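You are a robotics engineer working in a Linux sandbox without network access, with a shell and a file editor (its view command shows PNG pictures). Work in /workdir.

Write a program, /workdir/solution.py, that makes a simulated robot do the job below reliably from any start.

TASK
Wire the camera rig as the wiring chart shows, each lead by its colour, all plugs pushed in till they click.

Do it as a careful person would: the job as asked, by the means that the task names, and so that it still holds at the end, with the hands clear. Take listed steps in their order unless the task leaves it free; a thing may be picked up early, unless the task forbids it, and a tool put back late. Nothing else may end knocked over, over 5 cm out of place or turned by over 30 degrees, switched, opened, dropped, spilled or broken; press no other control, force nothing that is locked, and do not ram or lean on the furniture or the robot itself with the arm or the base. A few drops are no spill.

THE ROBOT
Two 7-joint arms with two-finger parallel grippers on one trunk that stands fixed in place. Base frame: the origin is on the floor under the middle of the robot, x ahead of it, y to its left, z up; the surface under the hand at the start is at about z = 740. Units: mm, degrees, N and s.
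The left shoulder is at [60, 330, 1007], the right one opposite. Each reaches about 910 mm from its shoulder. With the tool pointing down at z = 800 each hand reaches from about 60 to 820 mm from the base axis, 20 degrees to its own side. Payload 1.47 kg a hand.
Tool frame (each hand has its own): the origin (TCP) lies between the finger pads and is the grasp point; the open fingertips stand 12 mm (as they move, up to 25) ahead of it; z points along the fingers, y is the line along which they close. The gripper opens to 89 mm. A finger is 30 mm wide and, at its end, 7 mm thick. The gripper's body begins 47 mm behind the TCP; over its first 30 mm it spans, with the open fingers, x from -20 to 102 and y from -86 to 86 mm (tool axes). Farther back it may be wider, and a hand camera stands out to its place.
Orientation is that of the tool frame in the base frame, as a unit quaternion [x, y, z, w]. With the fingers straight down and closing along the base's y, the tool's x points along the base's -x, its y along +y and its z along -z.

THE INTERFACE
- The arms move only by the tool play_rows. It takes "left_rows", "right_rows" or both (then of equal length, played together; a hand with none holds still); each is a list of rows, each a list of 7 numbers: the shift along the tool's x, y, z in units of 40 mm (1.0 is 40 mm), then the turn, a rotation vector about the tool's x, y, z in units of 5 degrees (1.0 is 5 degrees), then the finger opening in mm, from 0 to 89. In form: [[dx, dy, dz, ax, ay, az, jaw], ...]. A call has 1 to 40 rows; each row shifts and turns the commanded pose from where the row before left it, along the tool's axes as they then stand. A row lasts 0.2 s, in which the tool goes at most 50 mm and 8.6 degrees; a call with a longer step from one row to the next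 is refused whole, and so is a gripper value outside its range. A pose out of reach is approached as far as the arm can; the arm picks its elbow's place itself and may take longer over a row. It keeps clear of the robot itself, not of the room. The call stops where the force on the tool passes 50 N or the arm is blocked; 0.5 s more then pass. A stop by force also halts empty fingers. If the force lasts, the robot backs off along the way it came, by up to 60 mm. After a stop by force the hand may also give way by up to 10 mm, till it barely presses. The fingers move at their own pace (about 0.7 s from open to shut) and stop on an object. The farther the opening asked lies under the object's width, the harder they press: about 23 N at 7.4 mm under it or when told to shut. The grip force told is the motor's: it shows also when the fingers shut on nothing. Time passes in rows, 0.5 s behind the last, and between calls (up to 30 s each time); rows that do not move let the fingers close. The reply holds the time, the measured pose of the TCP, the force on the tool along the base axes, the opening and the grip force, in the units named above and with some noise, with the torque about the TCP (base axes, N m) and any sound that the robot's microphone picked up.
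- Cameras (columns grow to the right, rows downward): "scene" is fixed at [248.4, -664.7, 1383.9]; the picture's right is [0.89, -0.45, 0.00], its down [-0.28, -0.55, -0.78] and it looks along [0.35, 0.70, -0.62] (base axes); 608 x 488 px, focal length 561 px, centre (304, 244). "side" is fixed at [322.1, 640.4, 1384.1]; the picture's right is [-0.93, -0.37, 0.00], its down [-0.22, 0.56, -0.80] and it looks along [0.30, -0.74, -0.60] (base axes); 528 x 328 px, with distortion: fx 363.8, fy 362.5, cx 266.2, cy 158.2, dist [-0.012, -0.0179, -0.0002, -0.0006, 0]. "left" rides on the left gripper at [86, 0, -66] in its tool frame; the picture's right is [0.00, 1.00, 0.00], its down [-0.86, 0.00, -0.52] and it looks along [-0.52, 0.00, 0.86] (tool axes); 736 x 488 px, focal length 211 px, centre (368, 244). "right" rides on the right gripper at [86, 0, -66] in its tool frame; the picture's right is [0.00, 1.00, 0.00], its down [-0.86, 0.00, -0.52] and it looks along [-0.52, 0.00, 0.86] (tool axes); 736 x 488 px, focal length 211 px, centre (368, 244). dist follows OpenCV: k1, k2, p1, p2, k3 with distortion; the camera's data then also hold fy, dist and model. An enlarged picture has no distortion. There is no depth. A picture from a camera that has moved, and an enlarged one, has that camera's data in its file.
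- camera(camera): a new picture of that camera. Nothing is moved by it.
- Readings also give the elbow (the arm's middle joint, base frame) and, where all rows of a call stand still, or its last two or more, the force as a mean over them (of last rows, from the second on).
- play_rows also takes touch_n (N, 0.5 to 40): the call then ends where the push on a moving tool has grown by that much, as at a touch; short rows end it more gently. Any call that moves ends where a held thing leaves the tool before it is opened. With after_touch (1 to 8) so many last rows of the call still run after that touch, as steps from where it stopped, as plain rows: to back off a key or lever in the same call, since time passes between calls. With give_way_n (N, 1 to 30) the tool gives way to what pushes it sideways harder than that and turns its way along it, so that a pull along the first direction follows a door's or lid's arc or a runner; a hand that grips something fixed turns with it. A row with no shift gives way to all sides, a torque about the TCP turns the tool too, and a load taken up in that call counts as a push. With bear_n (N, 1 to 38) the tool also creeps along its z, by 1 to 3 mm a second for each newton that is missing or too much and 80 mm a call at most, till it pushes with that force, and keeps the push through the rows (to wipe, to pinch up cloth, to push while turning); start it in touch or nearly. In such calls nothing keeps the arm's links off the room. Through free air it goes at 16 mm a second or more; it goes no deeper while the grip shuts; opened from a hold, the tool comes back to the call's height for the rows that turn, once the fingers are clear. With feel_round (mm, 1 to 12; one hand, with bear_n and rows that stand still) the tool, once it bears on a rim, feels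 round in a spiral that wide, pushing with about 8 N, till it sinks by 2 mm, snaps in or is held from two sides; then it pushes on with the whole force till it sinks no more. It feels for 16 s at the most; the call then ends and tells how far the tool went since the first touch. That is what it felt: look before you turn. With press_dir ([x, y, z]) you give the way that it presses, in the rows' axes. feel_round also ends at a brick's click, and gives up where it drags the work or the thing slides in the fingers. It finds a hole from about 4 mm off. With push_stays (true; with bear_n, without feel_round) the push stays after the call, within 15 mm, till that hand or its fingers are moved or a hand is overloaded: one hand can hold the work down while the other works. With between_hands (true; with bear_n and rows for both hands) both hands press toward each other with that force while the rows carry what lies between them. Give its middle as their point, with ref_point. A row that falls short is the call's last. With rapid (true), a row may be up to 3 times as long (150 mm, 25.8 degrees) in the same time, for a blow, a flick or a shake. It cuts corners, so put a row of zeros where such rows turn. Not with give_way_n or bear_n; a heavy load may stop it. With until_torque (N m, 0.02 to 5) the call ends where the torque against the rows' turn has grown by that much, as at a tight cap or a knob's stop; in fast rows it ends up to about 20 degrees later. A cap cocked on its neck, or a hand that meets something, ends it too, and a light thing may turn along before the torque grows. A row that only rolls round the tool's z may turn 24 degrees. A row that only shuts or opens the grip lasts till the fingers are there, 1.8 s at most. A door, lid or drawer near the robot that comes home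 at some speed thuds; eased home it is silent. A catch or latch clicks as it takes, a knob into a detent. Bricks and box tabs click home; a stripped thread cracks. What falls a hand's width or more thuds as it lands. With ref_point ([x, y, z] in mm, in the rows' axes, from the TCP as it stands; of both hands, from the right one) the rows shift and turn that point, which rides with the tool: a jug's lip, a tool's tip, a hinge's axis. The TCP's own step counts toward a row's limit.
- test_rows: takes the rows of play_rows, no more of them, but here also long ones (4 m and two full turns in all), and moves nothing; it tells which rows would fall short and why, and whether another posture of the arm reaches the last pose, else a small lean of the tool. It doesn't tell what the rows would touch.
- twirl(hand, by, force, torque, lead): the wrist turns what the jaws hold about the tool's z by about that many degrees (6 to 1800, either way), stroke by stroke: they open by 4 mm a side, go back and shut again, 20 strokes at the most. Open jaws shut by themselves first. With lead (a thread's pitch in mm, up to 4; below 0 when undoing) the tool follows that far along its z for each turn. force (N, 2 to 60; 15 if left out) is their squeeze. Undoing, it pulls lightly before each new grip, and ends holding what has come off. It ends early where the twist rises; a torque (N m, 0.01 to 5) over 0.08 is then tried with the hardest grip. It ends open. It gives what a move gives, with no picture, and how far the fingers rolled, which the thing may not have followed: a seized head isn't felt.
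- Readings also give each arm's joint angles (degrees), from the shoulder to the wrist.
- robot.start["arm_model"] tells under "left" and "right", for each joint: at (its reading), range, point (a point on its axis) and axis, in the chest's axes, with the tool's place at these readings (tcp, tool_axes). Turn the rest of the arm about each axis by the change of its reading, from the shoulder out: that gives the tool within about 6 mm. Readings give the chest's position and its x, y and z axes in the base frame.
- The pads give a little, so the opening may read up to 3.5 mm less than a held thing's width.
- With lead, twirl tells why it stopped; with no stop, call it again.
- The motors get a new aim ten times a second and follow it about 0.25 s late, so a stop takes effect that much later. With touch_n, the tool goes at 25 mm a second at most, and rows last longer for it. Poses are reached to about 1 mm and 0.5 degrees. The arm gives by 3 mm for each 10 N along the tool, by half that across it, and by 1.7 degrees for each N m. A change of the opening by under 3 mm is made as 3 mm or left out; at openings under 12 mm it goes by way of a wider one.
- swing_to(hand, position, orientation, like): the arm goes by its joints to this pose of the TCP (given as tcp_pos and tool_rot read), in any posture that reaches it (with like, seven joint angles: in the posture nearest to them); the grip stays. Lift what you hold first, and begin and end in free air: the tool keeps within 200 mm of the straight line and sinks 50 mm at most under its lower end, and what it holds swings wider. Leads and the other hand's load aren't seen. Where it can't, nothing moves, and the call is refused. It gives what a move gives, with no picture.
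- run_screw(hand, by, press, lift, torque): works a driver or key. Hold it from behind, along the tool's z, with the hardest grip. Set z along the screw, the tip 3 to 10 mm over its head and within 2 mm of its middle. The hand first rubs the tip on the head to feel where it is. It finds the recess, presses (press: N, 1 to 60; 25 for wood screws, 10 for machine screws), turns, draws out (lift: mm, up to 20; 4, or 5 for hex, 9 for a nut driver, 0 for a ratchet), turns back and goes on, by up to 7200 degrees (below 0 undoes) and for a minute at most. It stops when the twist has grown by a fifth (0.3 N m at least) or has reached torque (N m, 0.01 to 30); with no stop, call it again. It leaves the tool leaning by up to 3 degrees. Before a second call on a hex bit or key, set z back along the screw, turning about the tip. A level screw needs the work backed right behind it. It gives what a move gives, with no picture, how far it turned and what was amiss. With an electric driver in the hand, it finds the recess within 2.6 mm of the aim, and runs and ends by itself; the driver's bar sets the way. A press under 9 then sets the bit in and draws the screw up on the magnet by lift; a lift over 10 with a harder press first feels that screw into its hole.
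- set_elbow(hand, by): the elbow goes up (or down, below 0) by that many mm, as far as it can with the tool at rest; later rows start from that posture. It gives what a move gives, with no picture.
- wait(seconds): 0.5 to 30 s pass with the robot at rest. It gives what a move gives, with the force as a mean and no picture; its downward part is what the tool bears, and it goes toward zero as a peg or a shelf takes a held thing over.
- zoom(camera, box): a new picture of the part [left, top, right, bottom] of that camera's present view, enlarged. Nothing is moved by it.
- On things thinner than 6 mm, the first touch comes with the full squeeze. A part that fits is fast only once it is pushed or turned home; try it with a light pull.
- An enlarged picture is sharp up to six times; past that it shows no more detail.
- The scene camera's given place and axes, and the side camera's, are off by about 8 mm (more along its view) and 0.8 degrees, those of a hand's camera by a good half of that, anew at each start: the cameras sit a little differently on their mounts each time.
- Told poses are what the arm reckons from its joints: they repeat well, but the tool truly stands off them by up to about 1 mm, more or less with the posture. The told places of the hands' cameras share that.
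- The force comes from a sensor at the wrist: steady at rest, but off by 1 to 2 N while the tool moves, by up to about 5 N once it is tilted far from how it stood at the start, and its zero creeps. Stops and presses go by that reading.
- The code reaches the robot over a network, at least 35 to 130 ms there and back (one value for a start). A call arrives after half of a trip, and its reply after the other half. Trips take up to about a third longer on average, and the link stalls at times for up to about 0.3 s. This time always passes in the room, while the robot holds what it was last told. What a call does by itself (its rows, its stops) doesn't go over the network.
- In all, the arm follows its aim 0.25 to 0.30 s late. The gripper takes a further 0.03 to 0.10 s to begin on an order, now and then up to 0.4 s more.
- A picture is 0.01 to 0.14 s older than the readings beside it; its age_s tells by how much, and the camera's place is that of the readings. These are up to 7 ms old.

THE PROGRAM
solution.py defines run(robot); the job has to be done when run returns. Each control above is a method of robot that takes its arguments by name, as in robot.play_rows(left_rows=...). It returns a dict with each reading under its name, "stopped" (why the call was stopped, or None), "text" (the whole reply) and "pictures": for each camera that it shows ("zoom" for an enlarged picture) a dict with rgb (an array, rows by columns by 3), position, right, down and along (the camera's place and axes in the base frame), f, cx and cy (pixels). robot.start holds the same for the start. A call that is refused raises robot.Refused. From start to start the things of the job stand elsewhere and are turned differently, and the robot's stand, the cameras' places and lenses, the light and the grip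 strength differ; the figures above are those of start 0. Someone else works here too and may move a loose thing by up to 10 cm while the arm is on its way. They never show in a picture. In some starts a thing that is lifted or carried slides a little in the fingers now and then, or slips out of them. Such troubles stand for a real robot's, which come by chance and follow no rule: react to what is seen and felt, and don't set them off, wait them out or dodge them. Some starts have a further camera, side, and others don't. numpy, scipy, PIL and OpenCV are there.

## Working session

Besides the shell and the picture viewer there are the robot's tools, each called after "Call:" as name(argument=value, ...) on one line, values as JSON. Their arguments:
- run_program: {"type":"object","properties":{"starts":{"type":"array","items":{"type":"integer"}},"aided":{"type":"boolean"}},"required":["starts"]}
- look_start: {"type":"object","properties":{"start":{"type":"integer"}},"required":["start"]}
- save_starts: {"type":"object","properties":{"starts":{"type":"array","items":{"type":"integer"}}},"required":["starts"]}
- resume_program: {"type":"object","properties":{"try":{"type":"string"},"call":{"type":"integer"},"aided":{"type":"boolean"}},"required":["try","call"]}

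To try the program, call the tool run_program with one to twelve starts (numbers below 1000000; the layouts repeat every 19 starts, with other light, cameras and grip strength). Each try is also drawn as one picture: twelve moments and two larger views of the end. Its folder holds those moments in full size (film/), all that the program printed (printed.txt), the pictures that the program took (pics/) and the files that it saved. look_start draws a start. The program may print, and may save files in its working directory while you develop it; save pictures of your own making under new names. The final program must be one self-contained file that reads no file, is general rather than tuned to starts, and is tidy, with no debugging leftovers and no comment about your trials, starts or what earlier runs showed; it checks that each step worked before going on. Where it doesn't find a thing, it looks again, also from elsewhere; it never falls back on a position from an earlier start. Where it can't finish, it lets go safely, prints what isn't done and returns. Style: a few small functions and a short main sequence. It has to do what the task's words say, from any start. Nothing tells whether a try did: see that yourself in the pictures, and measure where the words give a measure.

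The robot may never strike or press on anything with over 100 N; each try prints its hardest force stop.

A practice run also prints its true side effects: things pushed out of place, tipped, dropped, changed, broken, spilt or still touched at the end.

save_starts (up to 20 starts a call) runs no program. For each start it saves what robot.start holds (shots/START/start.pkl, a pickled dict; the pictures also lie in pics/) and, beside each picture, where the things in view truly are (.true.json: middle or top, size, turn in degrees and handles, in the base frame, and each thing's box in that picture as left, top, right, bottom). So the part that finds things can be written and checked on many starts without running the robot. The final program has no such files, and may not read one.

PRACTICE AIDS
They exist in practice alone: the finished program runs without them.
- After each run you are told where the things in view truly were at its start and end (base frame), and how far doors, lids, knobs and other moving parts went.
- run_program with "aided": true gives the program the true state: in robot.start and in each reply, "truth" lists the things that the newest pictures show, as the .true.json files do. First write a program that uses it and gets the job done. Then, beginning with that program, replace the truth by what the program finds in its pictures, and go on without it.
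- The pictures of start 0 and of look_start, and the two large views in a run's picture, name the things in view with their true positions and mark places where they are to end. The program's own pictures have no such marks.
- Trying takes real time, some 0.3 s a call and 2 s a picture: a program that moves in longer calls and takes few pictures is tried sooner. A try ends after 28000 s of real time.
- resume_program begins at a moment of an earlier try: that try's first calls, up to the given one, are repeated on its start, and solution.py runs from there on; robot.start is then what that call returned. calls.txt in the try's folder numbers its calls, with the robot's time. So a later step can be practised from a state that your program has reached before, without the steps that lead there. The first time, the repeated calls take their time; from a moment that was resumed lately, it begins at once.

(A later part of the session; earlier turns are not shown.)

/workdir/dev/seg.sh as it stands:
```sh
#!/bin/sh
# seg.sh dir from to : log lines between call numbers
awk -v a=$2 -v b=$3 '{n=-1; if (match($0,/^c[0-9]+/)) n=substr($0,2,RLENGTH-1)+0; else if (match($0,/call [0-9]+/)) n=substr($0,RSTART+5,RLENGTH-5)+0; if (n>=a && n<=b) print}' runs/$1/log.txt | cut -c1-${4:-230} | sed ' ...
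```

Call:
run_program(starts=[57,58,59,60,61,62,63,64,65,71,72,74], aided=true)

```text
start 57: the program ran to its end; ended at 855 s after 487 calls; force stops 0; side effects: none; picture: runs/014_start57/film.png
truly, at the start (base frame, mm): yellow lead middle [428.0, 110.0, 743.0]; yellow plug middle [510.0, -38.0, 746.0], turned -145.0 degrees; yellow plug middle [537.0, 1.0, 746.0], turned -151.0 degrees; green lead middle [606.0, -342.0, 744.0]; green plug middle [622.0, -181.0, 746.0], turned -13.0 degrees; green plug middle [665.0, -192.0, 746.0], turned -13.0 degrees; orange lead middle [429.0, 230.0, 744.0]; orange plug middle [462.0, 65.0, 746.0], turned -157.0 degrees; orange plug middle [514.0, 97.0, 746.0], turned -158.0 degrees; blue lead middle [532.0, -351.0, 744.0]; blue plug middle [486.0, -194.0, 746.0], turned 9.0 degrees; blue plug middle [528.0, -193.0, 746.0], turned 3.0 degrees
truly, at the end (base frame, mm): yellow lead middle [536.0, 194.0, 760.0]; yellow plug middle [688.0, 90.0, 790.0], turned -90.0 degrees; yellow plug middle [688.0, 293.0, 790.0], turned -90.0 degrees; green lead middle [556.0, 78.0, 763.0]; green plug middle [687.0, 257.0, 790.0], turned -90.0 degrees; green plug middle [687.0, -38.0, 790.0], turned -90.0 degrees; orange lead middle [549.0, -106.0, 763.0]; orange plug middle [688.0, -267.0, 790.0], turned -90.0 degrees; orange plug middle [688.0, 50.0, 790.0], turned -90.0 degrees; blue lead middle [616.0, -154.0, 770.0]; blue plug middle [688.0, -114.0, 790.0], turned -90.0 degrees; blue plug middle [688.0, -302.0, 790.0], turned -90.0 degrees

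start 58: the program ran to its end; ended at 895 s after 492 calls; force stops 0; side effects: none; picture: runs/014_start58/film.png
truly, at the start (base frame, mm): yellow lead middle [588.0, 165.0, 743.0]; yellow plug middle [607.0, 4.0, 746.0], turned -165.0 degrees; yellow plug middle [650.0, 15.0, 746.0], turned -165.0 degrees; green lead middle [640.0, -250.0, 743.0]; green plug middle [613.0, -90.0, 746.0], turned 2.0 degrees; green plug middle [657.0, -89.0, 746.0], turned 2.0 degrees; orange lead middle [502.0, 179.0, 743.0]; orange plug middle [507.0, 17.0, 746.0], turned -171.0 degrees; orange plug middle [550.0, 24.0, 746.0], turned -171.0 degrees; blue lead middle [522.0, -215.0, 743.0]; blue plug middle [493.0, -56.0, 746.0], turned 2.0 degrees; blue plug middle [537.0, -55.0, 746.0], turned 2.0 degrees
truly, at the end (base frame, mm): yellow lead middle [536.0, 194.0, 760.0]; yellow plug middle [688.0, 90.0, 790.0], turned -90.0 degrees; yellow plug middle [688.0, 293.0, 790.0], turned -90.0 degrees; green lead middle [546.0, 107.0, 761.0]; green plug middle [687.0, 257.0, 790.0], turned -90.0 degrees; green plug middle [688.0, -38.0, 790.0], turned -90.0 degrees; orange lead middle [576.0, -108.0, 767.0]; orange plug middle [688.0, -267.0, 790.0], turned -90.0 degrees; orange plug middle [688.0, 50.0, 790.0], turned -90.0 degrees; blue lead middle [535.0, -212.0, 762.0]; blue plug middle [688.0, -114.0, 790.0], turned -90.0 degrees; blue plug middle [688.0, -303.0, 790.0], turned -90.0 degrees

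start 59: the program ran to its end; ended at 909 s after 514 calls; force stops 0; side effects: none; picture: runs/014_start59/film.png
truly, at the start (base frame, mm): yellow lead middle [653.0, 259.0, 743.0]; yellow plug middle [629.0, 99.0, 746.0], turned 179.0 degrees; yellow plug middle [673.0, 98.0, 746.0], turned 179.0 degrees; green lead middle [576.0, -181.0, 743.0]; green plug middle [624.0, -27.0, 746.0], turned -24.0 degrees; green plug middle [664.0, -46.0, 746.0], turned -26.0 degrees; orange lead middle [459.0, 112.0, 743.0]; orange plug middle [535.0, -31.0, 746.0], turned -144.0 degrees; orange plug middle [570.0, -5.0, 746.0], turned -144.0 degrees; blue lead middle [486.0, -271.0, 744.0]; blue plug middle [468.0, -100.0, 746.0], turned 1.0 degrees; blue plug middle [505.0, -124.0, 747.0], turned 5.0 degrees
truly, at the end (base frame, mm): yellow lead middle [536.0, 195.0, 760.0]; yellow plug middle [688.0, 90.0, 790.0], turned -90.0 degrees; yellow plug middle [688.0, 293.0, 790.0], turned -90.0 degrees; green lead middle [546.0, 108.0, 761.0]; green plug middle [687.0, 257.0, 790.0], turned -90.0 degrees; green plug middle [688.0, -37.0, 790.0], turned -90.0 degrees; orange lead middle [578.0, -110.0, 770.0]; orange plug middle [688.0, -267.0, 790.0], turned -90.0 degrees; orange plug middle [688.0, 50.0, 790.0], turned -90.0 degrees; blue lead middle [535.0, -212.0, 762.0]; blue plug middle [688.0, -114.0, 790.0], turned -90.0 degrees; blue plug middle [688.0, -303.0, 790.0], turned -90.0 degrees

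start 60: the program ran to its end; ended at 1774 s after 944 calls; force stops 0; side effects: none; picture: runs/014_start60/film.png
truly, at the start (base frame, mm): yellow lead middle [643.0, 282.0, 743.0]; yellow plug middle [622.0, 129.0, 746.0], turned 167.0 degrees; yellow plug middle [665.0, 119.0, 746.0], turned 167.0 degrees; green lead middle [634.0, -195.0, 743.0]; green plug middle [595.0, -48.0, 746.0], turned 23.0 degrees; green plug middle [637.0, -31.0, 746.0], turned 22.0 degrees; orange lead middle [550.0, 289.0, 743.0]; orange plug middle [512.0, 132.0, 746.0], turned 174.0 degrees; orange plug middle [556.0, 127.0, 746.0], turned 174.0 degrees; blue lead middle [602.0, -116.0, 743.0]; blue plug middle [530.0, 29.0, 746.0], turned 18.0 degrees; blue plug middle [572.0, 43.0, 746.0], turned 21.0 degrees
truly, at the end (base frame, mm): yellow lead middle [537.0, 227.0, 761.0]; yellow plug middle [688.0, 140.0, 790.0], turned -90.0 degrees; yellow plug middle [688.0, 343.0, 790.0], turned -90.0 degrees; green lead middle [546.0, 153.0, 763.0]; green plug middle [687.0, 307.0, 790.0], turned -90.0 degrees; green plug middle [687.0, 12.0, 790.0], turned -89.0 degrees; orange lead middle [549.0, -59.0, 763.0]; orange plug middle [688.0, -217.0, 790.0], turned -90.0 degrees; orange plug middle [688.0, 100.0, 790.0], turned -90.0 degrees; blue lead middle [593.0, -80.0, 764.0]; blue plug middle [393.0, -61.0, 746.0], turned -57.0 degrees; blue plug middle [688.0, -252.0, 790.0], turned -90.0 degrees
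Not done: the blue lead is not in SWITCH LAN 3.

start 61: the program ran to its end; ended at 928 s after 523 calls; force stops 0; side effects: none; picture: runs/014_start61/film.png
truly, at the start (base frame, mm): yellow lead middle [548.0, 317.0, 743.0]; yellow plug middle [584.0, 160.0, 746.0], turned -159.0 degrees; yellow plug middle [625.0, 175.0, 746.0], turned -159.0 degrees; green lead middle [618.0, -157.0, 743.0]; green plug middle [616.0, 5.0, 746.0], turned -3.0 degrees; green plug middle [659.0, 0.0, 746.0], turned -7.0 degrees; orange lead middle [622.0, 226.0, 746.0]; orange plug middle [524.0, 100.0, 746.0], turned 153.0 degrees; orange plug middle [563.0, 81.0, 746.0], turned 153.0 degrees; blue lead middle [580.0, -257.0, 744.0]; blue plug middle [503.0, -108.0, 746.0], turned 21.0 degrees; blue plug middle [538.0, -111.0, 747.0], turned 25.0 degrees
truly, at the end (base frame, mm): yellow lead middle [536.0, 234.0, 761.0]; yellow plug middle [688.0, 140.0, 790.0], turned -90.0 degrees; yellow plug middle [688.0, 343.0, 790.0], turned -90.0 degrees; green lead middle [546.0, 166.0, 764.0]; green plug middle [687.0, 307.0, 790.0], turned -90.0 degrees; green plug middle [687.0, 12.0, 790.0], turned -90.0 degrees; orange lead middle [549.0, -52.0, 765.0]; orange plug middle [688.0, -217.0, 790.0], turned -90.0 degrees; orange plug middle [688.0, 100.0, 790.0], turned -90.0 degrees; blue lead middle [535.0, -163.0, 761.0]; blue plug middle [688.0, -64.0, 790.0], turned -90.0 degrees; blue plug middle [688.0, -253.0, 790.0], turned -90.0 degrees

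start 62: the program ran to its end; ended at 1201 s after 735 calls; force stops 0; side effects: none; picture: runs/014_start62/film.png
truly, at the start (base frame, mm): yellow lead middle [591.0, 172.0, 743.0]; yellow plug middle [614.0, 13.0, 746.0], turned -162.0 degrees; yellow plug middle [650.0, 21.0, 746.0], turned -166.0 degrees; green lead middle [582.0, -377.0, 744.0]; green plug middle [583.0, -216.0, 747.0], turned -7.0 degrees; green plug middle [625.0, -221.0, 746.0], turned -8.0 degrees; orange lead middle [545.0, 43.0, 743.0]; orange plug middle [613.0, -104.0, 746.0], turned -147.0 degrees; orange plug middle [650.0, -80.0, 746.0], turned -146.0 degrees; blue lead middle [527.0, -258.0, 743.0]; blue plug middle [473.0, -106.0, 746.0], turned 12.0 degrees; blue plug middle [516.0, -97.0, 746.0], turned 12.0 degrees
truly, at the end (base frame, mm): yellow lead middle [535.0, 137.0, 761.0]; yellow plug middle [688.0, 40.0, 790.0], turned -90.0 degrees; yellow plug middle [688.0, 243.0, 790.0], turned -90.0 degrees; green lead middle [545.0, 57.0, 764.0]; green plug middle [687.0, 207.0, 790.0], turned -90.0 degrees; green plug middle [688.0, -87.0, 790.0], turned -90.0 degrees; orange lead middle [549.0, -156.0, 763.0]; orange plug middle [688.0, -317.0, 790.0], turned -90.0 degrees; orange plug middle [688.0, 0.0, 790.0], turned -90.0 degrees; blue lead middle [535.0, -262.0, 760.0]; blue plug middle [688.0, -164.0, 790.0], turned -90.0 degrees; blue plug middle [688.0, -353.0, 790.0], turned -90.0 degrees

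start 63: the program ran to its end; ended at 1053 s after 558 calls; force stops 0; side effects: none; picture: runs/014_start63/film.png
truly, at the start (base frame, mm): yellow lead middle [642.0, 134.0, 743.0]; yellow plug middle [582.0, -14.0, 746.0], turned 163.0 degrees; yellow plug middle [624.0, -27.0, 746.0], turned 163.0 degrees; green lead middle [564.0, -317.0, 743.0]; green plug middle [588.0, -163.0, 746.0], turned -14.0 degrees; green plug middle [628.0, -165.0, 746.0], turned -19.0 degrees; orange lead middle [536.0, 259.0, 743.0]; orange plug middle [491.0, 103.0, 746.0], turned 172.0 degrees; orange plug middle [535.0, 97.0, 746.0], turned 172.0 degrees; blue lead middle [462.0, -212.0, 743.0]; blue plug middle [515.0, -53.0, 746.0], turned -26.0 degrees; blue plug middle [548.0, -86.0, 746.0], turned -15.0 degrees
truly, at the end (base frame, mm): yellow lead middle [536.0, 195.0, 760.0]; yellow plug middle [688.0, 90.0, 790.0], turned -90.0 degrees; yellow plug middle [688.0, 293.0, 790.0], turned -90.0 degrees; green lead middle [546.0, 108.0, 761.0]; green plug middle [687.0, 257.0, 790.0], turned -90.0 degrees; green plug middle [687.0, -38.0, 790.0], turned -90.0 degrees; orange lead middle [577.0, -109.0, 763.0]; orange plug middle [688.0, -267.0, 790.0], turned -90.0 degrees; orange plug middle [688.0, 50.0, 790.0], turned -90.0 degrees; blue lead middle [535.0, -212.0, 762.0]; blue plug middle [687.0, -114.0, 790.0], turned -90.0 degrees; blue plug middle [688.0, -303.0, 790.0], turned -90.0 degrees

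start 64: the program ran to its end; ended at 855 s after 484 calls; force stops 0; side effects: none; picture: runs/014_start64/film.png
truly, at the start (base frame, mm): yellow lead middle [580.0, 221.0, 743.0]; yellow plug middle [596.0, 59.0, 746.0], turned -166.0 degrees; yellow plug middle [639.0, 70.0, 746.0], turned -166.0 degrees; green lead middle [649.0, -318.0, 743.0]; green plug middle [626.0, -159.0, 746.0], turned 0.0 degrees; green plug middle [670.0, -158.0, 746.0], turned 1.0 degrees; orange lead middle [461.0, 174.0, 743.0]; orange plug middle [453.0, 12.0, 746.0], turned -175.0 degrees; orange plug middle [497.0, 16.0, 746.0], turned -175.0 degrees; blue lead middle [576.0, -226.0, 743.0]; blue plug middle [523.0, -85.0, 746.0], turned 31.0 degrees; blue plug middle [561.0, -62.0, 746.0], turned 31.0 degrees
truly, at the end (base frame, mm): yellow lead middle [536.0, 145.0, 760.0]; yellow plug middle [688.0, 40.0, 790.0], turned -90.0 degrees; yellow plug middle [688.0, 243.0, 790.0], turned -90.0 degrees; green lead middle [546.0, 58.0, 761.0]; green plug middle [687.0, 207.0, 790.0], turned -90.0 degrees; green plug middle [688.0, -87.0, 790.0], turned -90.0 degrees; orange lead middle [577.0, -158.0, 768.0]; orange plug middle [688.0, -317.0, 790.0], turned -90.0 degrees; orange plug middle [688.0, 0.0, 790.0], turned -90.0 degrees; blue lead middle [536.0, -241.0, 761.0]; blue plug middle [688.0, -164.0, 790.0], turned -90.0 degrees; blue plug middle [688.0, -353.0, 790.0], turned -90.0 degrees

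start 65: the program ran to its end; ended at 885 s after 495 calls; force stops 0; side effects: none; picture: runs/014_start65/film.png
truly, at the start (base frame, mm): yellow lead middle [635.0, 238.0, 743.0]; yellow plug middle [578.0, 86.0, 746.0], turned 167.0 degrees; yellow plug middle [621.0, 76.0, 746.0], turned 167.0 degrees; green lead middle [602.0, -250.0, 743.0]; green plug middle [626.0, -91.0, 746.0], turned -16.0 degrees; green plug middle [668.0, -103.0, 746.0], turned -16.0 degrees; orange lead middle [528.0, 260.0, 743.0]; orange plug middle [455.0, 115.0, 746.0], turned 161.0 degrees; orange plug middle [496.0, 101.0, 746.0], turned 161.0 degrees; blue lead middle [428.0, -217.0, 743.0]; blue plug middle [503.0, -74.0, 746.0], turned -36.0 degrees; blue plug middle [539.0, -99.0, 746.0], turned -36.0 degrees
truly, at the end (base frame, mm): yellow lead middle [536.0, 248.0, 760.0]; yellow plug middle [688.0, 140.0, 790.0], turned -90.0 degrees; yellow plug middle [688.0, 343.0, 790.0], turned -90.0 degrees; green lead middle [545.0, 158.0, 762.0]; green plug middle [687.0, 307.0, 790.0], turned -90.0 degrees; green plug middle [687.0, 12.0, 790.0], turned -90.0 degrees; orange lead middle [548.0, -56.0, 764.0]; orange plug middle [688.0, -217.0, 790.0], turned -90.0 degrees; orange plug middle [688.0, 100.0, 790.0], turned -90.0 degrees; blue lead middle [535.0, -162.0, 761.0]; blue plug middle [688.0, -64.0, 790.0], turned -90.0 degrees; blue plug middle [688.0, -253.0, 790.0], turned -90.0 degrees

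start 71: the program ran to its end; ended at 924 s after 525 calls; force stops 0; side effects: none; picture: runs/014_start71/film.png
truly, at the start (base frame, mm): yellow lead middle [629.0, 289.0, 743.0]; yellow plug middle [621.0, 133.0, 746.0], turned 173.0 degrees; yellow plug middle [665.0, 128.0, 746.0], turned 173.0 degrees; green lead middle [640.0, -167.0, 743.0]; green plug middle [580.0, -17.0, 746.0], turned 14.0 degrees; green plug middle [623.0, -6.0, 746.0], turned 14.0 degrees; orange lead middle [490.0, 323.0, 743.0]; orange plug middle [494.0, 161.0, 746.0], turned -171.0 degrees; orange plug middle [537.0, 168.0, 746.0], turned -171.0 degrees; blue lead middle [430.0, -196.0, 743.0]; blue plug middle [488.0, -46.0, 746.0], turned -29.0 degrees; blue plug middle [526.0, -67.0, 746.0], turned -29.0 degrees
truly, at the end (base frame, mm): yellow lead middle [536.0, 232.0, 761.0]; yellow plug middle [688.0, 140.0, 790.0], turned -90.0 degrees; yellow plug middle [688.0, 343.0, 790.0], turned -90.0 degrees; green lead middle [546.0, 157.0, 761.0]; green plug middle [687.0, 307.0, 790.0], turned -90.0 degrees; green plug middle [687.0, 12.0, 790.0], turned -90.0 degrees; orange lead middle [576.0, -58.0, 763.0]; orange plug middle [688.0, -217.0, 790.0], turned -90.0 degrees; orange plug middle [688.0, 100.0, 790.0], turned -90.0 degrees; blue lead middle [535.0, -162.0, 762.0]; blue plug middle [688.0, -64.0, 790.0], turned -90.0 degrees; blue plug middle [688.0, -253.0, 790.0], turned -90.0 degrees

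start 72: the program ran to its end; ended at 1056 s after 601 calls; force stops 0; side effects: none; picture: runs/014_start72/film.png
truly, at the start (base frame, mm): yellow lead middle [589.0, 270.0, 743.0]; yellow plug middle [589.0, 108.0, 746.0], turned -172.0 degrees; yellow plug middle [633.0, 114.0, 746.0], turned -172.0 degrees; green lead middle [659.0, -164.0, 743.0]; green plug middle [629.0, -12.0, 746.0], turned 16.0 degrees; green plug middle [671.0, 0.0, 746.0], turned 16.0 degrees; orange lead middle [471.0, 274.0, 743.0]; orange plug middle [482.0, 112.0, 746.0], turned -168.0 degrees; orange plug middle [525.0, 121.0, 746.0], turned -168.0 degrees; blue lead middle [425.0, -129.0, 743.0]; blue plug middle [472.0, 26.0, 746.0], turned -25.0 degrees; blue plug middle [512.0, 8.0, 746.0], turned -25.0 degrees
truly, at the end (base frame, mm): yellow lead middle [536.0, 245.0, 760.0]; yellow plug middle [688.0, 140.0, 790.0], turned -90.0 degrees; yellow plug middle [688.0, 343.0, 790.0], turned -90.0 degrees; green lead middle [546.0, 167.0, 763.0]; green plug middle [687.0, 307.0, 790.0], turned -90.0 degrees; green plug middle [688.0, 12.0, 790.0], turned -90.0 degrees; orange lead middle [549.0, -56.0, 763.0]; orange plug middle [688.0, -217.0, 790.0], turned -90.0 degrees; orange plug middle [688.0, 100.0, 790.0], turned -90.0 degrees; blue lead middle [534.0, -162.0, 762.0]; blue plug middle [688.0, -64.0, 790.0], turned -90.0 degrees; blue plug middle [687.0, -253.0, 790.0], turned -90.0 degrees

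start 74: the program ran to its end; ended at 890 s after 493 calls; force stops 0; side effects: none; picture: runs/014_start74/film.png
truly, at the start (base frame, mm): yellow lead middle [582.0, 250.0, 743.0]; yellow plug middle [604.0, 91.0, 746.0], turned -169.0 degrees; yellow plug middle [647.0, 99.0, 746.0], turned -160.0 degrees; green lead middle [644.0, -291.0, 743.0]; green plug middle [590.0, -138.0, 746.0], turned 12.0 degrees; green plug middle [633.0, -129.0, 746.0], turned 12.0 degrees; orange lead middle [491.0, 302.0, 744.0]; orange plug middle [485.0, 127.0, 746.0], turned -179.0 degrees; orange plug middle [527.0, 160.0, 746.0], turned -178.0 degrees; blue lead middle [472.0, -214.0, 743.0]; blue plug middle [496.0, -55.0, 746.0], turned -17.0 degrees; blue plug middle [539.0, -67.0, 746.0], turned -17.0 degrees
truly, at the end (base frame, mm): yellow lead middle [536.0, 195.0, 760.0]; yellow plug middle [688.0, 90.0, 790.0], turned -90.0 degrees; yellow plug middle [688.0, 293.0, 790.0], turned -90.0 degrees; green lead middle [547.0, 107.0, 761.0]; green plug middle [687.0, 257.0, 790.0], turned -90.0 degrees; green plug middle [687.0, -38.0, 790.0], turned -90.0 degrees; orange lead middle [579.0, -110.0, 762.0]; orange plug middle [688.0, -267.0, 790.0], turned -90.0 degrees; orange plug middle [688.0, 50.0, 790.0], turned -90.0 degrees; blue lead middle [535.0, -212.0, 762.0]; blue plug middle [687.0, -114.0, 790.0], turned -90.0 degrees; blue plug middle [688.0, -303.0, 790.0], turned -90.0 degrees
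```

```bash
cd /workdir; cp -r src src_014; python dev/brief.py 'runs/014_*' | sed -E 's/SHORT[0-9]+/S/g; s/(S )+/S+ /g; s/(\|[A-Z])[0-9]+ pull /\1/g' | cut -c1-900
```

```text
start57 |O|O|B|B|G|G|y191 OK |y223 OK |g258 OK |g295 OK |b328 OK |b364 OK |o397 OK |o431 OK
start58 |O|O|B|B|G|G|y190 OK |y226 ? OK |g262 OK |g296 OK |b329 OK |b363 OK |o397 OK |o435 OK
start59 |O|O|B|B|G|G|G|y215 OK |y251 OK |g286 OK |g322 OK |b359 OK |b391 OK |o424 OK |o459 OK
start60 S+ |O|O|B|B|G|G|y197 OK |y230 OK |g262 OK |g297 OK |b330 |b352 |b374 pull |b395 |b417 unseen |b424 unseen pull |b446 OK |b479 NOLATCH pull |o502 OK |o535 OK chk:None |b595 NOLATCH pull |b617 NOLATCH pull |b639 NOLATCH pull |b662 NOLATCH pull |b684 NOLATCH pull |b702 NOLATCH pull |b720 NOLATCH pull |b738 NOLATCH pull chk:None |b783 NOLATCH pull S+ slip S+ |b805 NOLATCH pull |b827 NOLATCH pull |b850 |b857 |b864 NOLATCH pull |b882 NOLATCH pull |b902 NOLATCH pull chk:None
start61 S+ |O|O|B|B|G|G|y197 OK |y231 OK |g264 OK |g300 aside chk:None |g332 OK |b367 OK |b399 OK |o433 OK |o467 OK
start62 |O|O|B|B|G|G|y191 OK |y223 OK |g256 OK |g290 OK |b325 p OK EASE |b359 OK |o392 S+ ? S+ ? S+ ? ? S+ ? S+ ? S+ ? ? S+ ? ? ? S+ ? S+ ? S+ ? S+ ? S+ ? S+ ? S+ ? aside chk:None |o565 S+ ? ? ? ? ? ? aside chk:None |o647 OK |o680 OK
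start63 |O|O|B|B|G|G|y189 OK |y222 OK |g256 OK S+ |g296 |g320 |g343 pull |g365 OK |b401 OK |b436 OK |o469 OK |o503 OK
start64 |O|O|B|B|G|G|y192 OK |y224 OK |g259 OK |g293 OK |b326 OK |b359 OK |o391 OK |o423 ? OK
start65 S+ |O|O|B|B|G|G|y202 OK |y235 OK |g269 OK |g301 OK |b335 OK |b367 OK |o404 OK |o438 OK
start71 S+ |O|O|B|B|G|G|y199 OK |y232 OK |g265 OK |g300 OK |b335 OK |b367 aside chk:None |b401 OK |o435 OK |o470 OK
start72 S+ |O|O|B|B|G|G|y197 OK |y229 OK |g261 OK |g294 OK |b327 OK |b360 |b371 |b382 pull |b403 |b420 |o432 OK |o466 OK chk:None |b525 pull |b546 OK
start74 |O|O|B|B|G|G|y190 OK |y223 OK |g256 S+ p p ? OK S+ |g304 OK |b339 OK |b372 OK |o405 OK |o438 OK
```

```bash
cd /workdir; F='grep -v call.*stop=.*the.force.on.the.tool.changed'; dev/seg.sh 014_start60 330 500 190 | $F | grep -v "check\|overview\|v0[0-9][0-9]\] [a-z]* call [0-9]* $"
```

```text
c330 == blue (CAMERA B, DATA) [365.8 125.8 746.3 160. 0. 0. ] right
 [v053] right call 334 orange plug [403.0, 126.0, 746.0] hd -95.0 tilt 90 local [ 65.7 -13.5 -111.8]
c334 inspect [363.4 123.8 746.1 161.6 5.9 -0.9] 0.93 (0.93, 0.92, 0.54)
c334 crowding 3.18 78.64 45.75 True
 [v054] right call 338 blue plug [375.0, 118.0, 748.0] hd 162.0 tilt 84 local [ 6.4 2. -105.5]
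c338 pick [363.5 123.7 747. 161.5 5.7 -0.4] 0.71 [-0.2 0.1] 4.80
c343 touch 13.10 [-0.6 0.4 0.9]
c344 touch 13.10 [-0.6 0. 1. ]
c352 == blue (CAMERA B, DATA) [364.3 125.8 746.3 160. 0. 0. ] right
 [v056] right call 356 orange plug [403.0, 126.0, 746.0] hd -95.0 tilt 90 local [ 63.1 -13.4 -112.5]
c356 inspect [363.3 122.7 746.7 163.6 3.3 -0.7] 0.93 (0.93, 0.93, 0.52)
c356 crowding 2.63 69.27 40.35 True
 [v057] right call 360 blue plug [375.0, 117.0, 748.0] hd 164.0 tilt 85 local [ 6.5 2.3 -104.4]
c360 pick [363.3 122.6 747.2 163.6 4. -0.2] 0.65 [-0.1 0. ] 4.80
c365 touch 12.20 [-0.5 0.2 0.6]
c366 touch 12.00 [-0.5 0.2 0.6]
c374 == blue (SWITCH, LAN 3) [311.3 68.5 746.3 140. 0. 0. ] right
 [v059] right call 378 blue plug [323.0, 54.0, 746.0] hd 145.0 tilt 90 local [ 80.6 3.3 -112.7]
c378 inspect [314.1 62.7 747. 145. 1.9 -0.6] 0.92 (0.92, 0.76, 0.53)
c378 crowding 0.00 0.00 0.00 True
c378 pull free ((0, 0), (1, 8), (2, 16), (3, 24), (4, 33), (5, 40), (6, 48), (7, 56), (8, 64), (9, 72), (10, 80), (11, 88), (12, 96), (13, 104), (14, 112)) 0 [310.9 65. 765. 145. 0. 
c383 touch 0.60 [-0.5 0.3 0.4]
c385 grip 0.60 [-0.3 0.7 0. ] 14.30
c395 == blue (CAMERA B, DATA) [361.3 131.8 746.3 160. 0. 0. ] right
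 [v061] right call 399 orange plug [404.0, 126.0, 746.0] hd -95.0 tilt 90 local [ 58.4 -9.1 -111.6]
c399 inspect [363.2 122.5 747.2 164.3 3.9 -0.6] 0.95 (0.95, 0.95, 0.47)
c399 crowding 1.53 54.47 32.82 True
 [v062] right call 403 blue plug [375.0, 117.0, 748.0] hd 165.0 tilt 85 local [ 6.5 3. -105.8]
c403 pick [364.2 122. 743.5 164.8 13.8 -1.5] 0.74 [-0.1 -0.2] 4.80
c408 touch 13.10 [-0.1 0.1 0.7]
c409 touch 13.30 [-0.2 0.4 0.8]
c417 == blue (SWITCH, LAN 3) [503.8 88.6 746.3 -10. 0. 0. ] right
c421 inspect [469.9 98.8 746. 150.1 -1.9 -6.2] 0.39 (0.39, 0.39, 0.42)
c424 == blue (SWITCH, LAN 3) [505.3 87.1 746.3 -10. 0. 0. ] right
c428 inspect [472.2 97.2 751.5 150.4 51.9 -5.2] 0.47 (0.38, 0.39, 0.47)
c428 crowding 79.49 54.55 0.00 True
c428 pull free ((0, 163), (1, 288), (2, 438), (3, 421), (4, 121)) 0 [470.1 98.4 765. 150.4 0. 0. ] 4.80 [53.6 18.6 0. 0. 0. 0. ] 0
c433 touch 4.60 [-0.7 0. 1.7]
c434 touch 4.80 [-0.7 0. 1.7]
c436 grip 5.20 [-0.5 0.5 -0.2] 2.40
c446 == blue (CAMERA B, DATA) [426.8 170.5 746.3 140. 0. 0. ] right
 [v068] right call 450 blue plug [435.0, 157.0, 749.0] hd 148.0 tilt 89 local [ 84.4 5. -108.4]
c450 inspect [424.5 165.3 748.2 148. 1.3 -23.2] 0.87 (0.87, 0.81, 0.40)
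c450 crowding 1.12 169.78 26.78 True
 [v069] right call 454 blue plug [435.0, 157.0, 749.0] hd 148.0 tilt 89 local [ 6.3 2. -104.8]
c454 pick [424.6 165.2 749.4 148. 0.9 -23.3] 0.70 [-0.1 -0.2] 4.80
c459 touch 5.00 [-0.7 0. 1.7]
c460 touch 4.90 [-1. 0. 2.]
c462 grip 5.30 [-0.4 0.3 0.2] 15.00
c462 held [ 19.2 -0. -24. -0. 0.1 0. ]
 [v070] right call 466 blue plug [661.0, -253.0, 816.0] hd 0.0 tilt 85 local [ 7.4 -0.9 -20.7]
c466 in hand [ 20.4 -0. -22.3 0. 5.4 0.4] 0.98
c469 in? 0 0 [-4.9 -0.7 -0.3 -0. 0.4 -0.2] [ 0.1 0.5 -1.4]
c470 push 20 True [-22.2 -0.7 20.1] [-1.2 0.1 -0.9]
c470 DONE (CAMERA B, DATA)
 [v071] right call 476 blue plug [688.0, -253.0, 790.0] hd 0.0 tilt 90 local [ 78.7 -1.5 -93.5]
c479 == blue (SWITCH, LAN 3) [ 377.8 -48.8 746.3 -160. 0. 0. ] right
 [v073] right call 483 blue plug [391.0, -46.0, 746.0] hd 21.0 tilt 90 local [ 86.8 2.8 -111.8]
c483 inspect [ 379.2 -48.3 745.6 -159.6 1.9 1. ] 0.73 (0.73, 0.70, 0.47)
c483 crowding 0.00 0.00 0.00 False
c483 pull free ((4, 32), (5, 40), (6, 48), (7, 56), (8, 64), (9, 72), (10, 80), (11, 88), (12, 96), (13, 104), (14, 112)) 4 [424. -42.6 770.2 200.4 0. -24. ] 0.00 [-31.6 67.9 0.6 -0.
c488 touch -1.60 [-0.5 0.4 0.4]
c490 grip -2.75 [-0.3 0.7 0.2] 8.20
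```

```bash
cd /workdir; F='grep -v call.*stop=.*the.force.on.the.tool.changed'; for a in "62 392 440" "63 280 345" "72 360 430" "74 256 304"; do set -- $a; dev/seg.sh 014_start$1 $2 $3 170 | $F | grep -v "check\|overview\|v0[0-9][0-9]\] [a-z]* call [0-9]* $"; echo; done
```

```text
 [v059] right call 392 orange plug [508.0, -36.0, 747.0] hd -47.0 tilt 90 local [ 74. -16.5 -294. ]
c392 == orange (TRIGGER, OUT 3) [518.5 -48.7 746.3 -50. 0. 0. ] right
 [v060] right call 396 orange plug [508.0, -36.0, 747.0] hd -47.0 tilt 90 local [ 83. 0.7 -111.7]
c396 inspect [515.5 -44.3 748.2 -47.1 28.5 0. ] 0.78 (0.66, 0.78, 0.66)
c396 crowding 0.01 154.75 22.12 True
 [v061] right call 400 orange plug [508.0, -36.0, 747.0] hd -47.0 tilt 90 local [ 9.3 -0.1 -111.8]
c400 pick [516.7 -45.4 748. -47.2 -0.2 0. ] 0.66 [-0.2 -0.2] 4.80
c405 touch 4.50 [-0.6 -0.4 0.9]
c406 touch 4.50 [-0.6 -0.3 0.8]
c408 grip 4.70 [-0.3 0.1 0.3] 12.70
c408 held [ 19.4 0. -23.4 -0. -0. -0. ]
 [v062] right call 412 orange plug [659.0, -1.0, 813.0] hd -1.0 tilt 90 local [ 6.3 0.5 -22.8]
c412 in hand [ 19.7 0. -22.5 -0. 0.3 0. ] 0.92
c419 in? 0 0 [-13. -8.3 0.8 -0.6 -0. 0.9] [-1.9 -0.2 0.1]
 call 420 SHORT right [662.4 -0.1 815.1 0.2 -0.3 0. ] [ 5. -7.5 -1.1 -0.6 -0. 0.9] [-0.9 -0.3 0. ]
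c425 in? 0 2 [-12.8 -8.2 1.5 -1. 0.1 1. ] [-1.6 -0.3 -0.2]
 call 426 SHORT right [662.4 -0.1 811.1 0.2 -0.3 0. ] [ 5. -7.4 3.6 -1. -0. 1. ] [-0.4 0.1 -0.4]
c431 in? 0 -2 [-13. -7.8 -0.8 -1. -0. 0.9] [-2.2 -0.3 -0.1]
 call 432 SHORT right [662.4 1.9 813.1 0.2 -0.3 0. ] [ 4.8 -8.8 -0.5 -0.9 -0.2 0.9] [-0.7 0. -0.5]
c437 in? 2 0 [-13.1 -7.6 -0.1 -0.9 -0. 1. ] [-2.1 -0.4 -0.2]

c283 in? 0 0 [-4.9 0.8 -1. 0.2 0.5 -0. ] [-0.5 1.9 -2.3]
c284 push 20 True [-17.8 1.1 17.9] [-1.8 0.5 -0.3]
c284 DONE (SWITCH, LAN 1)
 call 286 SHORT right [682.4 -37.5 828.6 0.1 1.4 -0.2] [ -0.4 -1.3 -14.1 0. 0. 0. ] [-0.1 -0.2 0.5]
 call 287 SHORT right [683. -38.6 854.5 0.1 1.4 -0.2] [ -0.1 -2.2 -26.4 -0. 0. 0. ] [-0.1 -0.2 0.3]
 call 288 SHORT right [683.9 -40.6 868.1 0.1 1.4 -0.2] [ -2. 0.3 -28.8 -0.5 -0.1 0.1] [-0.3 -0.2 0.7]
 call 289 SHORT right [681.9 -40.3 865. -0.3 1.3 -0.1] [ 0. -0.8 -13.5 0. 0. 0. ] [-0.3 -0.5 0.1]
 [v043] right call 292 green plug [687.0, -38.0, 790.0] hd 0.0 tilt 89 local [ 78.7 0.8 -94.1]
c296 == green (CAMERA A, DATA) [413.2 -86.3 746.3 110. 0. 0. ] left
 [v045] left call 300 green plug [418.0, -94.0, 746.0] hd 103.0 tilt 90 local [ 89. -3. -112.4]
c300 inspect [416.2 -82.6 745.5 103.1 0.8 -0.1] 0.91 (0.91, 0.91, 0.45)
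c300 crowding 0.00 58.50 46.57 True
 [v046] left call 305 green plug [418.0, -94.0, 746.0] hd 103.0 tilt 90 local [ 7.3 1.1 -107.5]
c305 pick [416.1 -82.7 746.8 103.2 0.7 0.3] 0.59 [-0.2 -0. ] 4.80
c311 touch 13.10 [-0.7 0.7 0.5]
c312 touch 13.10 [-0.5 0.2 0.5]
c320 == green (CAMERA A, DATA) [411.7 -83.3 746.3 110. 0. 0. ] left
 [v048] left call 324 green plug [418.0, -94.0, 746.0] hd 103.0 tilt 90 local [ 87.4 -1.5 -110.9]
c324 inspect [416.2 -82.2 745.8 102.6 0.9 -0.4] 0.91 (0.91, 0.89, 0.57)
c324 crowding 0.00 65.20 51.91 True
 [v049] left call 329 green plug [418.0, -94.0, 746.0] hd 103.0 tilt 90 local [ 6.3 1.6 -107.8]
c329 pick [415.8 -82.3 746.2 102.6 1. 3.3] 0.67 [-0.3 0.1] 4.80
c334 touch 13.20 [-0.8 0.4 1.1]
c335 touch 13.20 [-0.8 0.8 1.3]
c343 == green (CAMERA A, DATA) [411.7 -86.3 746.3 110. 0. 0. ] left

c360 == blue (SWITCH, LAN 3) [346.6 40.3 746.3 100. 0. 0. ] right
 [v058] right call 364 blue plug [349.0, 28.0, 746.0] hd 99.0 tilt 90 local [ 87.5 -1.4 -111.6]
c364 inspect [347.2 40.4 747. 99.2 1. -0. ] 0.91 (0.91, 0.77, 0.55)
c364 crowding 0.00 0.00 0.00 True
 [v059] right call 368 blue plug [349.0, 28.0, 746.0] hd 99.0 tilt 90 local [ 6.8 0.6 -107.4]
c368 pick [347. 40.3 747.5 99.3 0.5 1.3] 0.00 [0.1 0.1] 0.00
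c371 == blue (SWITCH, LAN 3) [346.6 40.3 746.3 100. 0. 0. ] right
 [v061] right call 375 blue plug [349.0, 28.0, 746.0] hd 99.0 tilt 90 local [ 87.4 -0.7 -112.1]
c375 inspect [347.3 40.1 747.1 99.2 0.9 0.1] 0.91 (0.91, 0.90, 0.58)
c375 crowding 0.00 0.00 0.00 True
 [v062] right call 379 blue plug [349.0, 28.0, 746.0] hd 99.0 tilt 90 local [ 7.5 -0.3 -106.9]
c379 pick [347.1 40.2 746.7 99.1 -0. 1.3] 0.00 [0.1 0.1] 0.00
c382 == blue (SWITCH, LAN 3) [343.6 44.8 746.3 100. 0. 0. ] right
 [v064] right call 386 blue plug [349.0, 28.0, 746.0] hd 99.0 tilt 90 local [ 81.9 -2.5 -111.5]
c386 inspect [347.3 40.5 747. 99.2 1.2 -0.5] 0.91 (0.91, 0.80, 0.76)
c386 crowding 0.00 0.00 0.00 True
c386 pull free ((0, 0), (1, 8), (2, 16), (3, 24), (4, 34), (5, 40), (6, 48), (7, 56), (8, 64), (9, 72), (10, 80), (11, 88), (12, 96), (13, 104), (14, 112)) 0 [346.7 44.4
c391 touch 0.10 [ 0.3 -1.5 0.2]
c393 grip 0.10 [ 0.6 -1.4 0.1] 14.40
c403 == blue (SWITCH, LAN 3) [387.1 68.8 746.3 100. 0. 0. ] right
 [v066] right call 407 blue plug [392.0, 51.0, 746.0] hd 101.0 tilt 90 local [ 81.5 -2.4 -112.2]
c407 inspect [389.8 63.3 746.8 100.9 3.6 -0.1] 0.91 (0.89, 0.91, 0.70)
c407 crowding 0.00 0.00 0.00 True
 [v067] right call 411 blue plug [392.0, 51.0, 746.0] hd 101.0 tilt 90 local [ 6.1 1.2 -107.4]
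c411 pick [389.7 63.5 747.9 100.9 -0.5 0.3] 0.00 [-0.4 -0.4] 0.00
c420 == blue (SWITCH, LAN 3) [391.6 64.3 746.3 100. 0. 0. ] right
 [v071] right call 424 blue plug [392.0, 51.0, 746.0] hd 101.0 tilt 90 local [ 86.7 1.4 -112.4]
c424 inspect [389.8 63.3 747. 100.9 0.6 0.1] 0.91 (0.91, 0.92, 0.50)
c424 crowding 0.00 0.00 0.00 True
 [v072] right call 428 blue plug [392.0, 51.0, 746.0] hd 101.0 tilt 90 local [ 6.8 0. -107.2]
c428 pick [389.7 63.3 747.3 100.9 0.2 0.6] 0.00 [0. 0.] 0.00

c256 == green (SWITCH, LAN 1) [ 509.2 -123.8 746.3 110. 0. 0. ] right
 [v040] right call 261 green plug [513.0, -129.0, 746.0] hd 106.0 tilt 90 local [ 93.2 -1.5 -112.7]
c261 inspect [ 509.5 -116.7 746.1 106. 0.7 0.1] 0.96 (0.96, 0.94, 0.51)
c261 crowding 0.00 0.00 0.00 True
 [v041] right call 265 green plug [513.0, -129.0, 746.0] hd 106.0 tilt 90 local [ 5. -0.3 -106.9]
c265 pick [ 509.5 -116.7 746.5 106.1 0.7 0.2] 0.91 [-0.2 -0.1] 0.00
c272 touch -0.00 [ 0.5 -0.7 0.2]
c274 grip -0.00 [ 0.5 -0.4 -0.6] 14.40
c274 held [ 18.6 0. -18.7 0. -0. 0. ]
 [v042] right call 278 green plug [660.0, -37.0, 817.0] hd 1.0 tilt 92 local [ 5.6 -0.2 -18.2]
c278 in hand [ 17.3 0. -20.1 0. -2.3 0.1] 0.96
c281 in? 0 0 [-5.7 -0.4 -1.3 0.1 0.9 0.3] [-0.1 0.5 -0.9]
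 call 282 SHORT right [701.1 -38.1 809.2 0.1 3.2 0.2] [-24. -0. 0. 0. 0. 0.] [ 0.2 -0.1 -0.8]
c282 push 20 False [-22.9 -0.3 18.8] [ 0.2 -0.1 -0.8]
c284 push 30 False [-26. -0.3 19.3] [-4.5 0.5 -1.1]
c291 in? 0 2 [-5. -0.1 -1.2 0.3 -0. 0.3] [ 0.7 -0.4 -0.7]
c292 push 20 True [-17.3 -0.7 18.5] [-0.4 -0.5 -0.2]
c292 DONE (SWITCH, LAN 1)
 call 295 SHORT right [685.2 -40.8 863.4 0.4 2.2 1.2] [ -1.7 -0.5 -27.2 -0. 0. 0. ] [ 0.4 -0.6 -0.5]
 call 296 SHORT right [685. -42.1 876.2 0.4 2.2 1.2] [ -1.3 -0.3 -28.4 0. -0. 0.1] [ 0.7 -0.3 -0.4]
 call 297 SHORT right [683.7 -42.4 865. 0.4 2.2 1.3] [-0.3 -1.6 -6.1 -0.5 -0.1 0.4] [ 0.8 -0.7 -0.4]
 [v043] right call 300 green plug [687.0, -38.0, 790.0] hd 0.0 tilt 89 local [ 78.9 -0.3 -93.9]
c304 == green (CAMERA A, DATA) [415.5 -94.9 746.3 120. 0. 0. ] left
```

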